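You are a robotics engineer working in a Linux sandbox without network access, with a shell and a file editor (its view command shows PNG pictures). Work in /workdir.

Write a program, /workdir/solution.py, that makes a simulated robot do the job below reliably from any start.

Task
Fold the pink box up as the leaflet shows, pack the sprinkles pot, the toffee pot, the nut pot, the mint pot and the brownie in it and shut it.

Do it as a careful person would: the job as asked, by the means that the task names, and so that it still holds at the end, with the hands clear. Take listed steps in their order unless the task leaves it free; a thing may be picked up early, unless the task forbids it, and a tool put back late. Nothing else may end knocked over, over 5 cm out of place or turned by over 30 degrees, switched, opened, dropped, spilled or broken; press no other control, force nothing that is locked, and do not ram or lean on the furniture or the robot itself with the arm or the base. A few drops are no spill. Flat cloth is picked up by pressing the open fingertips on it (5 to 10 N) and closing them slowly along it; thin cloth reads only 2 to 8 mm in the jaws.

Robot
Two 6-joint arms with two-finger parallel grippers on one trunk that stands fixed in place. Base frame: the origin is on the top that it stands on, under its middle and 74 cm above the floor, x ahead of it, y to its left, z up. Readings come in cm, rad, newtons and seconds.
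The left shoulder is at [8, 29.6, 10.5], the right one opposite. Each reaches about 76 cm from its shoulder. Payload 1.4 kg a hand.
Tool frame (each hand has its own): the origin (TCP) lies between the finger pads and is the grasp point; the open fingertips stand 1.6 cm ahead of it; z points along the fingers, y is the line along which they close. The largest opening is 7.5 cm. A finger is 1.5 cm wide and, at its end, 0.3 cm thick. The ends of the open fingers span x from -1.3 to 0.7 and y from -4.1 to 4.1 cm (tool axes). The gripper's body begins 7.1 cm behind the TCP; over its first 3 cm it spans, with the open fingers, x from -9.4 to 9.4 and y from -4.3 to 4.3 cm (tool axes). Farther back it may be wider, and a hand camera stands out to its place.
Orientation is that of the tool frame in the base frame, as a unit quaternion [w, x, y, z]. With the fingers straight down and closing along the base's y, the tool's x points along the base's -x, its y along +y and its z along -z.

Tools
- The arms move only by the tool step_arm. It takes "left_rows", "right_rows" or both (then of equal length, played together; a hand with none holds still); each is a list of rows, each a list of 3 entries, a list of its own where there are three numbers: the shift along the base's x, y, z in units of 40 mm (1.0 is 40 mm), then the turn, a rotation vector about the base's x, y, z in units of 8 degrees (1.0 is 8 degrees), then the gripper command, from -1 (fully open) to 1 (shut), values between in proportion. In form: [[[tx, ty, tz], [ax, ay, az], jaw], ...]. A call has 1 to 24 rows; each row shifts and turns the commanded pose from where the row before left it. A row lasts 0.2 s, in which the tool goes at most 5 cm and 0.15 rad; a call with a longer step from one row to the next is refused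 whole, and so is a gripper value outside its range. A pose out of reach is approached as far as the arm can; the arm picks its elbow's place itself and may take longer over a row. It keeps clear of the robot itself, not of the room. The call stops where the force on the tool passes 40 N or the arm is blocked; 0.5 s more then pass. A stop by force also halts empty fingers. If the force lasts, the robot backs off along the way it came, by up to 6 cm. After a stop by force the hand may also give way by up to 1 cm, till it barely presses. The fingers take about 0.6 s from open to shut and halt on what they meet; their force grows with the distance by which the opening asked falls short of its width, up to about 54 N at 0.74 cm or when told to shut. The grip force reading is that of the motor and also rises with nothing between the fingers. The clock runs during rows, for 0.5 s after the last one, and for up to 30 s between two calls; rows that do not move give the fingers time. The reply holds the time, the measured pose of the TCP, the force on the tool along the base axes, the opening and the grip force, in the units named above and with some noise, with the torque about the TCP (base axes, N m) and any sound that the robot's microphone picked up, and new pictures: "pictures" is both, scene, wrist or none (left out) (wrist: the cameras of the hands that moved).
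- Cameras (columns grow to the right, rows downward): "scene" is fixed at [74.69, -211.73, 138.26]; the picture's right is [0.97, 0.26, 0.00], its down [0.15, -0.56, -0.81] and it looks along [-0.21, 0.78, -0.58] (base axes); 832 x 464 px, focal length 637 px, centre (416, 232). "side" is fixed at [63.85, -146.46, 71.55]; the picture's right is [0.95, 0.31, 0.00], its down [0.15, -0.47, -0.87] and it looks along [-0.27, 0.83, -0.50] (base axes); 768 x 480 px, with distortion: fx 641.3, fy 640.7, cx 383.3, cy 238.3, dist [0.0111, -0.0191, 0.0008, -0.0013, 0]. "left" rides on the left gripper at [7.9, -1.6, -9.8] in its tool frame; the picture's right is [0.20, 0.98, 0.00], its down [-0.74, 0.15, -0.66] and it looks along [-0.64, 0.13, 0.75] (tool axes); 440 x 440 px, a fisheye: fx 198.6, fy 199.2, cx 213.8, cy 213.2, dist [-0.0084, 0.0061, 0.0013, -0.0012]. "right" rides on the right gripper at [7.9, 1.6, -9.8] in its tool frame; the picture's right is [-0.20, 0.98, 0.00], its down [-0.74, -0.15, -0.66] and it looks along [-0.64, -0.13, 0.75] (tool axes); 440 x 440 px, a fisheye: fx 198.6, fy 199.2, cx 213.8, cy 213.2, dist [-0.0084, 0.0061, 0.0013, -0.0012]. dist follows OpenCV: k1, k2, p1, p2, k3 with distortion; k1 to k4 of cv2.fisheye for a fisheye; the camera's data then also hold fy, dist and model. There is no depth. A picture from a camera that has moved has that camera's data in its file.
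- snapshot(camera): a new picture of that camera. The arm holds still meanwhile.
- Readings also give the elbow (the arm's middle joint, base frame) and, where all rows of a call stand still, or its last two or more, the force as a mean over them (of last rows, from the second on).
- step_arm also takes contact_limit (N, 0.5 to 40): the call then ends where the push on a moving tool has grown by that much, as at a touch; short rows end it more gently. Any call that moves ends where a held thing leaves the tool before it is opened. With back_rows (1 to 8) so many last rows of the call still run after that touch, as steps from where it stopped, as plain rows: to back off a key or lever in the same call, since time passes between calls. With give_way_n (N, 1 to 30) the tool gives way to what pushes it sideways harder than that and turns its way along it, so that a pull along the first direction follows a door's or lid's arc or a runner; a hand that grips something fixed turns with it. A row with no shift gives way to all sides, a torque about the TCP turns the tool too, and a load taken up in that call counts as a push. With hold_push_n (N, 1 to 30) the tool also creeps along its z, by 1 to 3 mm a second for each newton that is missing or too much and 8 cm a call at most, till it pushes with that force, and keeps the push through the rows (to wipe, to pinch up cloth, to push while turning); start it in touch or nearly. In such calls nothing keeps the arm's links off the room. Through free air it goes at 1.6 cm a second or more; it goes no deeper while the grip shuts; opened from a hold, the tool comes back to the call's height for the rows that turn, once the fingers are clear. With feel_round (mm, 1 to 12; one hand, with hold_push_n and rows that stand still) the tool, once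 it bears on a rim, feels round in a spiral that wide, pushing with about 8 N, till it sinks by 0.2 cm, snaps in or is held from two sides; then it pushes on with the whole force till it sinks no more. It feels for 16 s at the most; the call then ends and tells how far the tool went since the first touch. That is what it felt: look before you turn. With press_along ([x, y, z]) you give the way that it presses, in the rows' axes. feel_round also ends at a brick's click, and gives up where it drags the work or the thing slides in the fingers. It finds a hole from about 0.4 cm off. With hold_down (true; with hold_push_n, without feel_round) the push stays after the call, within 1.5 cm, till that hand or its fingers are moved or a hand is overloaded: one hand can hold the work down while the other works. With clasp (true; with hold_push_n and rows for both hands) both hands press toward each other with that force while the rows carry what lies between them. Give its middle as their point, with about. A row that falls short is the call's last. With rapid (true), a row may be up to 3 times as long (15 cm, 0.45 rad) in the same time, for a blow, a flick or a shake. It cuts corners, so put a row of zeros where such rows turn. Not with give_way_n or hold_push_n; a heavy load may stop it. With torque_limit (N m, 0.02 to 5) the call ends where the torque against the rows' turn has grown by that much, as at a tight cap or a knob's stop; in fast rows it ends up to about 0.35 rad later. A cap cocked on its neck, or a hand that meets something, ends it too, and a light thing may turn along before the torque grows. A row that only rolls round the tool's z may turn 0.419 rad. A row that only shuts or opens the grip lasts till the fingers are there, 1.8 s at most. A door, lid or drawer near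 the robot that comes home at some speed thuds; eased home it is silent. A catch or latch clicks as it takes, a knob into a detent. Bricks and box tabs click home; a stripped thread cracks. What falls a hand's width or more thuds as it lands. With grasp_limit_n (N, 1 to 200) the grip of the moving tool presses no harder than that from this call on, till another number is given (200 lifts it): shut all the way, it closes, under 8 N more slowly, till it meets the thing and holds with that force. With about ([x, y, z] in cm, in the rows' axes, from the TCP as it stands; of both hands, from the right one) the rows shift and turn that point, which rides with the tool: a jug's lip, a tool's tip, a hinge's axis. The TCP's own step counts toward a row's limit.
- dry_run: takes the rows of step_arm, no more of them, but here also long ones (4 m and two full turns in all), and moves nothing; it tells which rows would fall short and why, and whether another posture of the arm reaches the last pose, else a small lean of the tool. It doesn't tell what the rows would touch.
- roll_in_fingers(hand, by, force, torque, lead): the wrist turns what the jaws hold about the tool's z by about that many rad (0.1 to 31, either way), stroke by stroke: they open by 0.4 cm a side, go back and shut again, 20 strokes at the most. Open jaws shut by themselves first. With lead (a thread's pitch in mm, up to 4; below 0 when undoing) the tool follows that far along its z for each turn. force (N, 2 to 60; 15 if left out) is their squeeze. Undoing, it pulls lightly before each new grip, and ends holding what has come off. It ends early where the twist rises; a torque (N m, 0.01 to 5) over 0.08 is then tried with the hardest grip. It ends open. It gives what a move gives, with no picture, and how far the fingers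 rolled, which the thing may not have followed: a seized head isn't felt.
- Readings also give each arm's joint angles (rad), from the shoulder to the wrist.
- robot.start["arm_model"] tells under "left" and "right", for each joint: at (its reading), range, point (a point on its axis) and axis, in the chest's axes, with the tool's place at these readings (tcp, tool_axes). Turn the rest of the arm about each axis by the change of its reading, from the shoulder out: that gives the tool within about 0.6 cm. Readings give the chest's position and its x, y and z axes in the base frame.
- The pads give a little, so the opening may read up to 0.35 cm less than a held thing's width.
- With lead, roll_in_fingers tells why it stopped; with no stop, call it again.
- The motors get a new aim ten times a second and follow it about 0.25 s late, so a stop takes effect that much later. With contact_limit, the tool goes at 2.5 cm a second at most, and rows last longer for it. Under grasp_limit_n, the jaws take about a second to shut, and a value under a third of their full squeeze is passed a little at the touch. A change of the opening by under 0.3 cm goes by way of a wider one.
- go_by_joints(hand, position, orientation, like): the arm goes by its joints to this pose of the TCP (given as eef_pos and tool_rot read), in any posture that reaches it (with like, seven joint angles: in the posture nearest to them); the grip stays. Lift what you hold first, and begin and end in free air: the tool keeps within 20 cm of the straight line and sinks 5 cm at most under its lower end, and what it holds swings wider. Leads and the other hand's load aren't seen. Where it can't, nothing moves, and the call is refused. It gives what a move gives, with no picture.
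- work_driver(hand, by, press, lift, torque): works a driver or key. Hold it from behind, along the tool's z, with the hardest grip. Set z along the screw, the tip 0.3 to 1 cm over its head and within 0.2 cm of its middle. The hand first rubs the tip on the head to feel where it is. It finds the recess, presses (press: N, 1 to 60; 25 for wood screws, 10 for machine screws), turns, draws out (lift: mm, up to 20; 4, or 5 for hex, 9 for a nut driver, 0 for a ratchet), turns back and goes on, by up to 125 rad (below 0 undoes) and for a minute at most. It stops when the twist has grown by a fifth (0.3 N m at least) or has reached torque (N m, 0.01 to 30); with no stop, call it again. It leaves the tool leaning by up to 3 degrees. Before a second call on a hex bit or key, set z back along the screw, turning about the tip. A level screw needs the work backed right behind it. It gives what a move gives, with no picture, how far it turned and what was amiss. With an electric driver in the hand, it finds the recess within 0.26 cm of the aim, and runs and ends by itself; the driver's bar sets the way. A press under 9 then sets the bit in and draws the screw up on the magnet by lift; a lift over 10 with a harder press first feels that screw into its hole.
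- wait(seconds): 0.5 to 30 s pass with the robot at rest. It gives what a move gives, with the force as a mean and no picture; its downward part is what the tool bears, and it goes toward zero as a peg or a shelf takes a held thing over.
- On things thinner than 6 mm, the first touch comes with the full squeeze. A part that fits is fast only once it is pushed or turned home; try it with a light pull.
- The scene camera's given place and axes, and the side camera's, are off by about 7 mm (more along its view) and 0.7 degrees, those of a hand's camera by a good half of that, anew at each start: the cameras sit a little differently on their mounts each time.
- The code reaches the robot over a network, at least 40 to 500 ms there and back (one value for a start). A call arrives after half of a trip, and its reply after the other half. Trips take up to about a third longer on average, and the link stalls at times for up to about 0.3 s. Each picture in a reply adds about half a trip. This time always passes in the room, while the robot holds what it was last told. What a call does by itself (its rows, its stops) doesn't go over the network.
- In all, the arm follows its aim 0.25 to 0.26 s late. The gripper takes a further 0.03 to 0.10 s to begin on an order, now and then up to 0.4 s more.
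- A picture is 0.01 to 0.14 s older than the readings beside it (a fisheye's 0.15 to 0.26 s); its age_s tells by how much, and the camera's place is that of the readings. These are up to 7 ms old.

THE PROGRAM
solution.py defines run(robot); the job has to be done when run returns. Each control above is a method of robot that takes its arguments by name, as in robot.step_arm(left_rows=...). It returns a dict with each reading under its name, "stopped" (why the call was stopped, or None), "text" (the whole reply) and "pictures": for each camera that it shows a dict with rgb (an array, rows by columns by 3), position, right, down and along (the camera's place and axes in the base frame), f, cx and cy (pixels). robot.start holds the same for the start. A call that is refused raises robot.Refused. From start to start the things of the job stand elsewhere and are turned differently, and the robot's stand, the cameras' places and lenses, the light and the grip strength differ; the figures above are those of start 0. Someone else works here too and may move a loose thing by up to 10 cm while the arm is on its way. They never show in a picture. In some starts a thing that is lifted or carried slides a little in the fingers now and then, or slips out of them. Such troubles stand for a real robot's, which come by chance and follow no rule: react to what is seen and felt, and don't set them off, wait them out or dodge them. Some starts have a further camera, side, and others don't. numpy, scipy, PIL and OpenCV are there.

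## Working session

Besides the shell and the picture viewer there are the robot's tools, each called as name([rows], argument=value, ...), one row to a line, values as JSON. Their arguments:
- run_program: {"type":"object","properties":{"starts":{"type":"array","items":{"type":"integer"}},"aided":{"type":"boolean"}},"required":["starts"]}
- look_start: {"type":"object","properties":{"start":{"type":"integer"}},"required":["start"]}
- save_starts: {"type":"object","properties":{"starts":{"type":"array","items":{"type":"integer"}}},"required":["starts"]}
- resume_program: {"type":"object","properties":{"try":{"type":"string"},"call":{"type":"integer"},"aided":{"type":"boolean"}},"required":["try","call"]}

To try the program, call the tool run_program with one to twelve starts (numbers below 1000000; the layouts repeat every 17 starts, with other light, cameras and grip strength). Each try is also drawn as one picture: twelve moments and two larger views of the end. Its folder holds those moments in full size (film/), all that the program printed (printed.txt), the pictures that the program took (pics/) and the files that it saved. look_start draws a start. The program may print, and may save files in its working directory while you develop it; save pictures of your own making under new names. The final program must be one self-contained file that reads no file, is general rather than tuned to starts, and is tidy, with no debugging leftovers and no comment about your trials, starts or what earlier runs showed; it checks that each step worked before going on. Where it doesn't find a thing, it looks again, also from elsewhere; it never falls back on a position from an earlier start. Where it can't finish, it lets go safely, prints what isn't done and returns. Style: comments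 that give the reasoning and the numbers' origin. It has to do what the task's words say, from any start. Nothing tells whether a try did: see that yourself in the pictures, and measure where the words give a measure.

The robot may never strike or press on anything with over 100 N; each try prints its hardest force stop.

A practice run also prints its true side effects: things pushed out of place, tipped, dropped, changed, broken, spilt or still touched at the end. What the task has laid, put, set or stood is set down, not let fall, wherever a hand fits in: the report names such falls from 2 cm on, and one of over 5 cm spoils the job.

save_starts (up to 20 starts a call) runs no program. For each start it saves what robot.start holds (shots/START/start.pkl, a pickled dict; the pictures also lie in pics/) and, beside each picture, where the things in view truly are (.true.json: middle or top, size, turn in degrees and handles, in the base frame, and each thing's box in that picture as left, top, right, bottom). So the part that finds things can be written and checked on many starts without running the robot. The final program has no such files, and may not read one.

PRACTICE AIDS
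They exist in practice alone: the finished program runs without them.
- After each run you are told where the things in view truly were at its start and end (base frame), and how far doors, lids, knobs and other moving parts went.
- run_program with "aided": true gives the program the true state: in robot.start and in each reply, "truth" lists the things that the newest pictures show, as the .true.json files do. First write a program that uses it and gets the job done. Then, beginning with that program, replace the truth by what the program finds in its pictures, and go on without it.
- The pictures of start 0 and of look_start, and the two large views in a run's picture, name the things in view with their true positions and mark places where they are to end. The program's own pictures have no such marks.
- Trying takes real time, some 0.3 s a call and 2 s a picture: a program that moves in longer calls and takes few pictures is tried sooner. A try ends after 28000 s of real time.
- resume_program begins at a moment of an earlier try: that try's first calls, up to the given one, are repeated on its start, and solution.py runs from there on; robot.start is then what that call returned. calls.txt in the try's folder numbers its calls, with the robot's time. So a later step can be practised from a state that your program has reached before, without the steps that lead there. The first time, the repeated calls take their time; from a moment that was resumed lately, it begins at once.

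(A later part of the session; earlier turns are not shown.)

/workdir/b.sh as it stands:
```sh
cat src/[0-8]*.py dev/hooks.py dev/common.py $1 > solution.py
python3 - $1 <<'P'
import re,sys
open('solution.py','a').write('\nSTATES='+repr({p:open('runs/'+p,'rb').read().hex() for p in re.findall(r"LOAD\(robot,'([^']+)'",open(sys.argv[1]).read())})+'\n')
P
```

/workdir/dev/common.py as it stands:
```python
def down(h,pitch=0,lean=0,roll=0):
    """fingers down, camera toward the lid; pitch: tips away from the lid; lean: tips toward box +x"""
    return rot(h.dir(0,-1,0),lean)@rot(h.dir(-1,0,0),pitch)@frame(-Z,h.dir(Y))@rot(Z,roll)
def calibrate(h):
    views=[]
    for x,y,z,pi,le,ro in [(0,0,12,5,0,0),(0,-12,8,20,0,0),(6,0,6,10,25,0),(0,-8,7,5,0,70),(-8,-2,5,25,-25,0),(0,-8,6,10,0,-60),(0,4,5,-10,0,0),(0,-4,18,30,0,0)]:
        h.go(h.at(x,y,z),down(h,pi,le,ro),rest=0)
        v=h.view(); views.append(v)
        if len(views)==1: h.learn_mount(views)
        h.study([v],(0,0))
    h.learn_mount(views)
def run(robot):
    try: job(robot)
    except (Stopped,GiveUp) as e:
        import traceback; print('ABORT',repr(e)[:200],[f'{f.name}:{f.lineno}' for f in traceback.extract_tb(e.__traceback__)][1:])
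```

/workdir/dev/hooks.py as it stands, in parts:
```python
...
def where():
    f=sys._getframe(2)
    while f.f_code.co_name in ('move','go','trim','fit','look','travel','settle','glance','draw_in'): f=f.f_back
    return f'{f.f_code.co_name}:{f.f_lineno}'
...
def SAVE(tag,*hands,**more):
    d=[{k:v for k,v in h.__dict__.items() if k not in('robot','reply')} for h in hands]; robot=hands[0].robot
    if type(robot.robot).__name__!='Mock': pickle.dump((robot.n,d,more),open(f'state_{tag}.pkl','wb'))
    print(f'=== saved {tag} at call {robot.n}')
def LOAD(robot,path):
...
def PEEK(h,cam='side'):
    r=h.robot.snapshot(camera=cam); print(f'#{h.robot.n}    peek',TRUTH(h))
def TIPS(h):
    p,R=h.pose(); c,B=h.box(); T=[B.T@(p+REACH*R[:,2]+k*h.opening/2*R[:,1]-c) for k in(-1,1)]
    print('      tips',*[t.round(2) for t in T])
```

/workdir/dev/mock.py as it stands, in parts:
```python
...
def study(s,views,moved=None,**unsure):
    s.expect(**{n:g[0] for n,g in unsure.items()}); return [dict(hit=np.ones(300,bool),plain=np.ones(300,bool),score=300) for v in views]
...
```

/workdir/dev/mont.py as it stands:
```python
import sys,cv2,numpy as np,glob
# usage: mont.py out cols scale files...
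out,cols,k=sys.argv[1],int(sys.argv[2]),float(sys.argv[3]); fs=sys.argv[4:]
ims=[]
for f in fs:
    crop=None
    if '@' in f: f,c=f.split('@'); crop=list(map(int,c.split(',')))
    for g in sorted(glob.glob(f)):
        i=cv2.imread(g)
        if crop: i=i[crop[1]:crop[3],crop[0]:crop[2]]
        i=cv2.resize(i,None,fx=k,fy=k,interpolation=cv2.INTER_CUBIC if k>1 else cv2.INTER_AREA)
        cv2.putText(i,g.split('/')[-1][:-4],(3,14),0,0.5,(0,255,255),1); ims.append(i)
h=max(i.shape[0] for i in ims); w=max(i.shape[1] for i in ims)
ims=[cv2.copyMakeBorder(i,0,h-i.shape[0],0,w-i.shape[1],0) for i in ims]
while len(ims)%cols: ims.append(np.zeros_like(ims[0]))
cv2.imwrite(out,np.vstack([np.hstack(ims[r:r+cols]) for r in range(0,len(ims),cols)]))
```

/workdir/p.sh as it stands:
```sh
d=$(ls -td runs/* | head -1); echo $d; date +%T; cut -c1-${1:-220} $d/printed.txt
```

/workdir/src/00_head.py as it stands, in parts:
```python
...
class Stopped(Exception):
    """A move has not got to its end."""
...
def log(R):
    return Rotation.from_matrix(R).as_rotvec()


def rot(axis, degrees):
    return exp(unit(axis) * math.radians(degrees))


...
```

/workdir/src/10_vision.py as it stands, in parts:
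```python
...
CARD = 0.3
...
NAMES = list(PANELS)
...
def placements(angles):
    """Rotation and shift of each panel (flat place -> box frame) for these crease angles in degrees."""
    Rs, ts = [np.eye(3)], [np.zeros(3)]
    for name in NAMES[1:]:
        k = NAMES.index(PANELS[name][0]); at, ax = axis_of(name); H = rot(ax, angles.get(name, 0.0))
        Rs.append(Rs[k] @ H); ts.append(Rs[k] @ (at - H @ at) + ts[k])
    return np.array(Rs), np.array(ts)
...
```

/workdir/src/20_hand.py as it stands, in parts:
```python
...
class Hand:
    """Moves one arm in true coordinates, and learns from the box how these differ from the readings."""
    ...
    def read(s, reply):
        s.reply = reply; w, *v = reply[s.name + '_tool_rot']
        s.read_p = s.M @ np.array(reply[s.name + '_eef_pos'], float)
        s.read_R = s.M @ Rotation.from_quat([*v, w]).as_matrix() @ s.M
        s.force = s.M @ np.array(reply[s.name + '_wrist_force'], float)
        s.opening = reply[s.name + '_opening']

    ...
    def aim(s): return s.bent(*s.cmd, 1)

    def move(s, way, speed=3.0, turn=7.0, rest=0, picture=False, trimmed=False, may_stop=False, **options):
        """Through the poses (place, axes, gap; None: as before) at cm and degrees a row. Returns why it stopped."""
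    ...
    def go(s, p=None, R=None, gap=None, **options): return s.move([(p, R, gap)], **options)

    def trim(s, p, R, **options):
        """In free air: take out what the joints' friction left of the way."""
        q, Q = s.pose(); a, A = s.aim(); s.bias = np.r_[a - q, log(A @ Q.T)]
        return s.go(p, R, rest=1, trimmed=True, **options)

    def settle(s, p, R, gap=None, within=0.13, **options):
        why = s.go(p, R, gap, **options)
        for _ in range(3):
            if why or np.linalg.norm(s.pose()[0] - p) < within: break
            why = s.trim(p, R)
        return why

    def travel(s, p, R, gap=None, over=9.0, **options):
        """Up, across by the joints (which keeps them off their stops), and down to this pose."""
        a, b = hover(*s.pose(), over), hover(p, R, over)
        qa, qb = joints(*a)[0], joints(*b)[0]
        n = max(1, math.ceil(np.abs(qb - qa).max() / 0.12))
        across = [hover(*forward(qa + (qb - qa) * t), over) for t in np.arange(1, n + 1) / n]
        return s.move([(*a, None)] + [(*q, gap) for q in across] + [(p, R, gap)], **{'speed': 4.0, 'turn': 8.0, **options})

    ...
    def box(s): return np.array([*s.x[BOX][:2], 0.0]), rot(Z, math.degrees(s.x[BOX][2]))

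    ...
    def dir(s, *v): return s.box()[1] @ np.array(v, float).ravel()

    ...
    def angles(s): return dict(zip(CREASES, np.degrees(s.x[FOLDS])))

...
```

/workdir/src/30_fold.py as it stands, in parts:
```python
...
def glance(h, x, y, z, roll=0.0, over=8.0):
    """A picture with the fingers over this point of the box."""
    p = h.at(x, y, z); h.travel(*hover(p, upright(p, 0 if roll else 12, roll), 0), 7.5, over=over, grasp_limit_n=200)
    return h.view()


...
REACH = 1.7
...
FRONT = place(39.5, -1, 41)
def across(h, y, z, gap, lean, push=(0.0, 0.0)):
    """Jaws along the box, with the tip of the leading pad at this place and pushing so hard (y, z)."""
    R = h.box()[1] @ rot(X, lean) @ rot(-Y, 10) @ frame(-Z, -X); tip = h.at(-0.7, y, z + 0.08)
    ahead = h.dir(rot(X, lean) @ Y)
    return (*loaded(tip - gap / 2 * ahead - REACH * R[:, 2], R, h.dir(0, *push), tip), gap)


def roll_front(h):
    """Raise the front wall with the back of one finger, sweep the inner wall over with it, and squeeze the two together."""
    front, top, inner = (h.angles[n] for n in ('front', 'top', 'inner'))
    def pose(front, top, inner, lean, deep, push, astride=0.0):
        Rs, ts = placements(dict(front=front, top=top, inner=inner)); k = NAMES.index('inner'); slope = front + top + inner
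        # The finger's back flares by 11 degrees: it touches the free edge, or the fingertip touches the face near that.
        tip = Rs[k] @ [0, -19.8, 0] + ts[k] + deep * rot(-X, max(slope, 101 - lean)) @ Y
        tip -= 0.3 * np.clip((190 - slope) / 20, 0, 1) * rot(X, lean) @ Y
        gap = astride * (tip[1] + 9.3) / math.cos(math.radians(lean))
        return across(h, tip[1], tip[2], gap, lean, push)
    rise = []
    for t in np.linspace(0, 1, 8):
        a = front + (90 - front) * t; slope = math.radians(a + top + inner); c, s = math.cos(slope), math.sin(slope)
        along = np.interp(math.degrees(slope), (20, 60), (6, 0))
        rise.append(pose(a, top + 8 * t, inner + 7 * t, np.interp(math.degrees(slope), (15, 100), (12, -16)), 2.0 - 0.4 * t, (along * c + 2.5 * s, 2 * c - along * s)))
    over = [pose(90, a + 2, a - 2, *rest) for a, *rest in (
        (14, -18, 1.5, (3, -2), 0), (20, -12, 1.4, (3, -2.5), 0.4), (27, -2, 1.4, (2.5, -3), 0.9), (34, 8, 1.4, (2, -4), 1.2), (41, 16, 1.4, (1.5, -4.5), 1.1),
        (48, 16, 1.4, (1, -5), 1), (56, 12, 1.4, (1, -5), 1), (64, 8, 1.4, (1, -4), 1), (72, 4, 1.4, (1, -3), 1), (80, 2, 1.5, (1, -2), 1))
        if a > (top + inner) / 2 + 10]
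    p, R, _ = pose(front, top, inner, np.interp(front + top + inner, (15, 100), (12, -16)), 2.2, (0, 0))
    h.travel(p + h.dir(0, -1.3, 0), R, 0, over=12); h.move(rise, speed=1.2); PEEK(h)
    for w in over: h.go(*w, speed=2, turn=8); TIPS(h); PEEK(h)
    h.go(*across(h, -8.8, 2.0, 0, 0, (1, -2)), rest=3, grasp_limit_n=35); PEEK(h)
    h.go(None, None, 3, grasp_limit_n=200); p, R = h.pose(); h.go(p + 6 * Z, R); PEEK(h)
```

```bash
cd /workdir && sh p.sh 210 | grep "fit\|peek\|saved\|roll_front\|tips\|fold_side:70[3-5]" | sed 's/earBL=[0-9]* earBR=[0-9]*//' | head -56 | cut -c1-190; python3 dev/mont.py /tmp/m.png 5 1.8 'runs/042_start3/pics/2[5-9]*_side.png@300,150,520,320'
```

```text
#90    fit r 171/193+172/214 204/255+236/271 box[ 25.3 -40.5] 67.2 sideL=76~0.7 earFL=2~0.7 earBL=-3~1.2 | T: BOX[24.5,-41.0,0.2] 67 tilt0 earFR=18 sideL=75 sideR=25
#103    fit r 142/174+255/297 113/141+212/287 box[ 25.6 -39.7] 67.9 sideR=79~0.4 earFR=1~0.5 earBR=-3~0.7 | T: BOX[24.9,-40.3,0.2] 68 tilt0 earFL=2 earFR=2 sideL=74 sideR=75
=== saved a at call 103
#113    fit r 121/144+212/290 144/151+196/277 box[ 37.2 -38.7] 46.3 sideL=76~0.6 sideR=78~0.4 | T: BOX[36.5,-39.4,0.2] 46 tilt0 earFL=2 earFR=2 sideL=75 sideR=75
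#122    fit l 205/213+197/233 179/200+224/243 123/156+171/177 box[36.1 39.1] 134.5  | T: BOX[36.5,-39.4,0.2] 46 tilt0 earFL=2 sideL=75
#126    fit r 101/124+196/267 box[ 37.3 -38.9] 46.2  | T: BOX[36.6,-39.6,0.2] 46 tilt0 sideL=75 sideR=75
=== saved b at call 126
#129    peek BOX[36.6,-39.6,0.2] 46 tilt0 earBL=145 sideL=67 sideR=75
#134    fit r 139/153+196/276 122/144+222/292 box[ 37.4 -39. ] 46.1 earBL=79~0.7 sideL=68~0.6 | T: BOX[36.6,-39.6,0.2] 46 tilt0 earBL=74 earFR=2 sideL=67 sideR=75
#138    peek BOX[36.6,-39.6,0.2] 46 tilt0  sideL=67 sideR=70
#143    fit r 137/154+209/285 130/146+212/282 box[ 37.4 -38.9] 46.3 earBR=75~0.9 sideR=71~0.7 | T: BOX[36.6,-39.6,0.2] 46 tilt0  sideL=67 sideR=69
#146    peek BOX[36.6,-39.6,0.2] 46 tilt0 earFL=122 sideL=73
#151    fit r 123/125+194/261 145/148+197/265 box[ 37.4 -39. ] 46.6 earFL=63~0.8 sideL=70~0.6 | T: BOX[36.6,-39.7,0.2] 46 tilt0 earFL=62 earFR=2 sideL=70 sideR=69
#154    peek BOX[36.6,-39.7,0.2] 46 tilt0 earFL=62 earFR=119 sideR=87
#159    fit r 114/117+209/261 143/145+197/279 box[ 37.5 -39.1] 46.5 earFR=62~0.8 sideR=76~0.7 | T: BOX[36.6,-39.7,0.2] 46 tilt0 earFL=62 earFR=60 sideL=70 sideR=76
=== saved c at call 161
#175    fit r 93/111+208/271 142/158+211/267 box[ 36.5 -37.6] 33.0 sideL=67~0.6 sideR=72~0.6 front=17~0.4 earFL=62~0.8 earFR=60~1.1 | T: BOX[35.6,-38.4,0.2] 32 tilt0  earFL=62 earFR=60 front
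#183    fit r 73/79+170/246 box[ 27.5 -29.8] 42.7  | T: BOX[26.7,-30.5,0.2] 42 tilt0  earFL=62 earFR=60 front=16 sideL=67 sideR=71
#192    fit l 189/226+298/365 94/95+241/325 84/94+148/192 box[26.7 30. ] 137.3  | T: BOX[26.7,-30.5,0.2] 42 tilt0  earFL=62 earFR=60 front=16 sideL=67 sideR=71
#196    fit r 121/123+100/148 box[ 28.1 -31.7] 42.6 front=16~0.6 | T: BOX[27.3,-32.3,0.2] 42 tilt0  earFL=61 earFR=60 front=15 sideL=67
=== saved d at call 196
#197r roll_front:813  t=420 box[ -1.27 -21.06   2.89] err[-0.28  0.28  0.45] r[-0.1  0.6 -0.5] F[-0.  0.  0.] o=0.0/0.00 g=43.6  
#198r roll_front:813  t=425 box[-1.36 -8.02 10.81] err[-0.19 -0.31  0.05] r[-0.6  0.2  1.2] F[ 0. -3.  0.] o=0.0/0.00 g=43.6  
#199    peek BOX[27.3,-32.5,0.2] 42 tilt0  earFL=96 earFR=96 front=92 inner=7 sideL=65 top=8
#200r roll_front:814  t=426 box[-1.34 -6.73 10.53] err[-0.08 -0.49  0.26] r[-1.1  0.2  1.5] F[-1. -3.  2.] o=0.0/0.00 g=43.5  
      tips [-1.06 -7.19  8.92] [-1.06 -7.19  8.92]
#201    peek BOX[27.3,-32.5,0.2] 42 tilt0  earFL=107 earFR=107 front=97 inner=9 sideL=65 top=10
#202r roll_front:814  t=427 box[-1.33 -7.26 10.56] err[-0.07 -1.23  0.43] r[-3.5  0.2 -0.2] F[-2. -0.  1.] o=0.97/0.91 g=0.1  
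      tips [-1.06 -8.1   9.03] [-1.05 -7.15  8.82]
#203    peek BOX[27.3,-32.5,0.2] 42 tilt0  earFL=109 earFR=109 front=98 inner=9 sideL=65 top=11
#204r roll_front:814  t=429 box[-1.26 -8.21  9.99] err[-0.08 -1.47  0.36] r[-4.5  0.2 -0.3] F[-0. -1.  2.] o=2.53/2.60 g=0.1  
      tips [-1.   -9.6   8.41] [-0.96 -7.08  8.23]
#205    peek BOX[27.3,-32.5,0.2] 42 tilt0  earFL=111 earFR=111 front=99 inner=11 sideL=64 top=13
#206r roll_front:814  t=430 box[-1.07 -9.47  8.7 ] err[-0.01 -1.78  0.16] r[-5.4  0.   0.3] F[-1. -3.  3.] o=4.02/4.12 g=0.1  
      tips [ -0.79 -11.36   6.89] [-0.79 -7.35  7.16]
#207    peek BOX[27.3,-32.5,0.1] 42 tilt0  earFL=117 earFR=117 front=101 inner=10 sideL=63 top=16
#208r roll_front:814  t=432 box[ -0.89 -10.13   7.13] err[ 0.08 -2.11 -0.11] r[-5.9 -0.2  0.9] F[-0. -4.  2.] o=4.25/4.29 g=0.1  
      tips [ -0.56 -11.91   5.11] [-0.63 -7.73  5.87]
#209    peek BOX[27.3,-32.5,0.1] 42 tilt0  earFL=131 earFR=131 front=106 inner=2 sideL=60 top=9
#210r roll_front:814  t=433 box[-0.94 -9.39  6.69] err[-0.   -1.49  0.35] r[-3.9 -0.5  0.8] F[ 1. -8. 16.] o=4.26/4.23 g=0.1  
      tips [ -0.59 -11.12   4.62] [-0.67 -6.95  5.49]
#211    peek BOX[27.3,-32.6,0.1] 42 tilt0  earFL=156 earFR=156 front=115 inner=2 sideL=57 top=12
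#212r roll_front:814  t=434 box[-1.04 -8.48  6.3 ] err[-0.07 -0.8   0.73] r[-2.2 -0.7  0.4] F[ 1. -5. 20.] o=4.07/4.07 g=0.0  
      tips [ -0.7 -10.2   4.3] [-0.75 -6.19  5.  ]
#213    peek BOX[27.3,-32.6,0.1] 42 tilt0  earFL=161 earFR=161 front=122 inner=2 sideL=49 top=14
#214r roll_front:814  t=435 box[-1.07 -7.82  5.91] err[-0.05 -0.24  1.03] r[-1.  -0.8  0.4] F[ 0. -4. 27.] o=3.58/3.62 g=0.1  
      tips [-0.74 -9.37  4.02] [-0.77 -5.82  4.48]
#215    peek BOX[27.3,-32.6,0.1] 42 tilt0  earFL=160 earFR=160 front=126 inner=2 sideL=42 top=18
#216r roll_front:814  t=437 box[-1.2  -7.08  5.31] err[-0.15  0.56  1.03] r[ 1.  -0.7 -0.2] F[-0. -1. 26.] o=2.99/2.96 g=1.0  
      tips [-0.89 -8.4   3.5 ] [-0.88 -5.43  3.8 ]
#217    peek BOX[27.3,-32.6,0.1] 42 tilt0  earFL=151 earFR=151 front=131 inner=2 sideL=33 top=48
#218r roll_front:814  t=438 box[-1.32 -6.58  5.14] err[-0.26  1.37  1.25] r[ 2.9 -0.5 -0.5] F[ 1. -0. 34.] o=2.15/2.10 g=1.5  
      tips [-1.03 -7.49  3.36] [-1.   -5.35  3.58]
#219    peek BOX[27.3,-32.6,0.1] 42 tilt0  earFL=149 earFR=149 front=133 sideL=28 top=53
#220r roll_front:815  t=440 box[-1.46 -5.59  4.75] err[-0.38  2.8   1.1 ] r[ 6.4 -0.4 -1.5] F[ 3.  5. 31.] o=0.0/0.00 g=7.3  
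#221    peek BOX[27.3,-32.6,0.1] 42 tilt0 earBL=74 earFL=108 earFR=110 front=142 sideL=2 sideR=2 top=34
```

View /tmp/m.png

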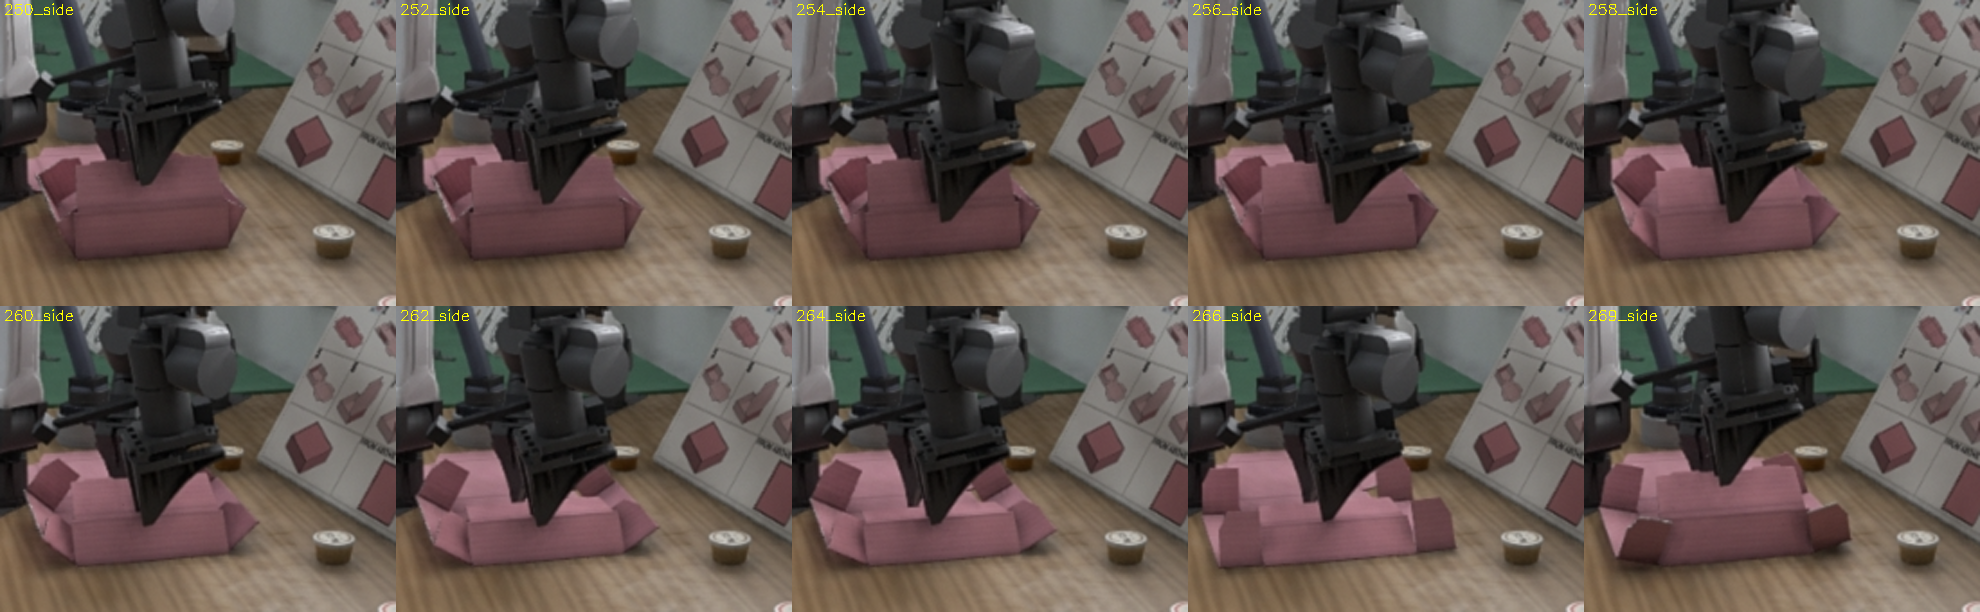

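```bash
cd /workdir
python3 - <<'E'
s=open('src/20_hand.py').read()
a=s.index('    def trim(s'); b=s.index('    def settle(')
s=s[:a]+'''    def note_lag(s):
        q, Q = s.pose(); a, A = s.aim(); s.bias = np.r_[a - q, log(A @ Q.T)]

    def trim(s, p, R, **options):
        """In free air: take out what the joints' friction left of the way."""
        s.note_lag()
        return s.go(p, R, rest=1, trimmed=True, **options)

    def track(s, way, most=26.0, **options):
        """Push something that gives: each step asks for as much more as the soft arm fell short at the last one."""
        for pose in way:
            s.note_lag(); s.go(*pose, trimmed=True, **{'speed': 2.0, 'turn': 8.0, **options}); TIPS(s, pose)
            if np.linalg.norm(s.force) > most: raise Stopped('the card does not give')

'''+s[b:]
open('src/20_hand.py','w').write(s)
s=open('src/30_fold.py').read()
a=s.index('def roll_front(h):')
s=s[:a]+'''def on_front(panel, y, z, front, top=0.0, inner=0.0):
    """Where this point of the flat blank's middle line gets to, and the normal of the panel's outside."""
    Rs, ts = placements(dict(front=front, top=top, inner=inner)); k = NAMES.index(panel)
    return Rs[k] @ [0, y, z] + ts[k], -Rs[k][:, 2]


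def raise_front(h):
    """Take the free edge along its arc with the backs of the fingers, so that the jaws can get astride it."""
    way = []
    for a in np.linspace(h.angles['front'], 72, 7):
        c, s = math.cos(math.radians(a)), math.sin(math.radians(a)); along = np.interp(a, (20, 60), (6, 0))
        way.append(across(h, -9.75 - 10.65 * c, 10.65 * s - 2, 0, 14 - a / 7.5, (along * c + 3 * s, 2 * c - along * s)))
    p, R, _ = across(h, -11.2 - 10.65 * math.cos(math.radians(h.angles['front'])), 10.65 * math.sin(math.radians(h.angles['front'])) - 2.2, 0, 10)
    h.travel(p, R, 0, over=9); h.move(way + way[-2:2:-1] + [across(h, -21.5, 6, 0, 10)], speed=1.5)
    h.study([glance(h, -2, -13, 13, 60, over=11)], front=(36, 15))


def curl_inner(h):
    """Crease the wall's top: one finger takes the front wall down to the table while the other holds the free edge up,
    and then the jaws close over the two creases."""
    start = h.angles['front']
    def pose(front, bend, lean, slack=0.0, push=(0, 0)):
        anchor, _ = on_front('front', -11.8, CARD, front); edge, normal = on_front('inner', -19.8, 0, front, 0.54 * bend, 0.46 * bend)
        back = rot(X, lean) @ -Y; gap = (edge - anchor) @ back
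        if front + bend > 90 - lean: gap = (edge - anchor) @ normal / (back @ normal)
        anchor = anchor + slack * rot(X, lean) @ [0, 0.4, 1]
        return across(h, anchor[1], anchor[2] + 0.3 * max(0, math.sin(math.radians(-lean))), min(7.5, gap + 1.5 * slack), lean, push)
    p, R, gap = pose(start, 0, 10, 0.8)
    h.travel(p - 6 * R[:, 2], R, gap, over=11); h.settle(p, R, within=0.25, speed=2)
    h.track([pose(start * (1 - t), 68 * t, 10 - 12 * t) for t in (0, 0.2, 0.4, 0.6, 0.75, 0.9)], grasp_limit_n=30); PEEK(h)
    fold = [pose(0, bend, lean, 0, (0.5, -20)) for bend, lean in ((70, -3), (88, -12), (105, -21), (120, -29), (134, -33), (146, -34))]
    for w in fold: h.go(*w, turn=8); TIPS(h, w); PEEK(h)
    h.move(fold[-2::-1] + [pose(5, 65, 0, 1.5), pose(15, 60, 0, 2.5)], turn=8, may_stop=True)
    p, R = h.pose(); h.go(p + 6 * Z, R, grasp_limit_n=200)
    h.study([glance(h, -2, -13, 11, 60)], front=(15, 30), top=(42, 20, 0), inner=(32, 15, 0))


def roll_front(h):
    """Push the front wall up by its creased inner wall, press that over the ears, and squeeze the two together."""
    front, top, inner = (h.angles[n] for n in ('front', 'top', 'inner'))
    def pose(front, top, inner, lean, radius, slack=None):
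        tip, _ = on_front('inner', -14.94 - radius, 0, front, top, inner)
        tip -= 0.3 * np.clip((190 - front - top - inner) / 20, 0, 1) * rot(X, lean) @ Y
        return across(h, tip[1], tip[2], 0 if slack is None else (tip[1] + 9.3) / math.cos(math.radians(lean)) + slack, lean)
    more = max(4, (86 - top - inner) / 2)
    rise = [pose(front + (88 - front) * t, top + more * t, inner + more * t, 15, 2.4, None if t < 0.7 else 7 * (1.2 - t)) for t in np.linspace(0, 1, 9)]
    top, inner = top + more, inner + more
    over = [pose(90, top + (90 - top) * t, inner + (90 - inner) * t, 16 * (1 - t), 2.5 + 1.1 * min(1, 2 * t), 0) for t in (0.08, 0.2, 0.35, 0.5, 0.65, 0.8)]
    p, R, _ = rise[0]
    h.travel(p + h.dir(0, -1.5, 0), R, 0, over=10)
    for w in rise + over: h.track([w]); PEEK(h)
    h.go(*across(h, -8.8, 1.9, 0, 0, (1, -2)), rest=3, grasp_limit_n=35); PEEK(h)
    h.go(None, None, 3, grasp_limit_n=200); p, R = h.pose(); h.go(p + 6 * Z, R); PEEK(h)
'''
open('src/30_fold.py','w').write(s)
s=open('dev/hooks.py').read()
a=s.index('def TIPS(h)')
s=s[:a]+'''def TIPS(h,w):
    p,R=h.pose(); c,B=h.box()
    def tips(p,R,g): return np.array([B.T@(p+REACH*R[:,2]+k*g/2*R[:,1]-c) for k in(-1,1)])
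    T=tips(p,R,h.opening); print('      tips',*T.round(1),'off',*(T-tips(*w)).round(1))
'''
s=s.replace("'glance','draw_in')","'glance','draw_in','track')")
open('dev/hooks.py','w').write(s)
E
cat > dev/e1.py <<'E'
def job(robot):
    h,g=LOAD(robot,'042_start3/state_d.pkl')
    raise_front(h)
    SAVE('a',h,g)
    curl_inner(h)
    SAVE('b',h,g)
    roll_front(h)
    SAVE('c',h,g)
E
sh b.sh dev/e1.py && python3 dev/mock.py 3
```

```text
   !! margin 0.01 row 22 of 23 raise_front:815 [-0.47  0.73  1.03  1.53  1.38 -1.24]
   !! low -2.06 curl_inner:833
   !! low -2.41 curl_inner:833
   !! low -2.52 curl_inner:833
   !! low -2.41 curl_inner:834
mock done
```

```bash
cd /workdir && wc -l src/* dev/*.py && cat dev/e1.py
```

```text
  122 src/00_head.py
  227 src/10_vision.py
  229 src/20_hand.py
  276 src/30_fold.py
   24 dev/cam.py
  181 dev/card.py
   15 dev/common.py
   13 dev/dbg.py
    8 dev/e1.py
    8 dev/e10.py
   21 dev/e2.py
    6 dev/e3.py
    9 dev/e4.py
   18 dev/e5.py
   17 dev/e6.py
    9 dev/e7.py
    8 dev/e8.py
    9 dev/e9.py
   78 dev/hooks.py
   35 dev/kin.py
   21 dev/lay.py
   59 dev/lib0.py
   40 dev/mock.py
   16 dev/mont.py
   17 dev/rect.py
   15 dev/t1.py
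   26 dev/t2.py
   12 dev/t3.py
   44 dev/t4.py
   11 dev/t5.py
   12 dev/t6.py
   12 dev/t7.py
   16 dev/t8.py
    7 dev/t9.py
   42 dev/vis.py
 1663 total
def job(robot):
    h,g=LOAD(robot,'042_start3/state_d.pkl')
    raise_front(h)
    SAVE('a',h,g)
    curl_inner(h)
    SAVE('b',h,g)
    roll_front(h)
    SAVE('c',h,g)
```

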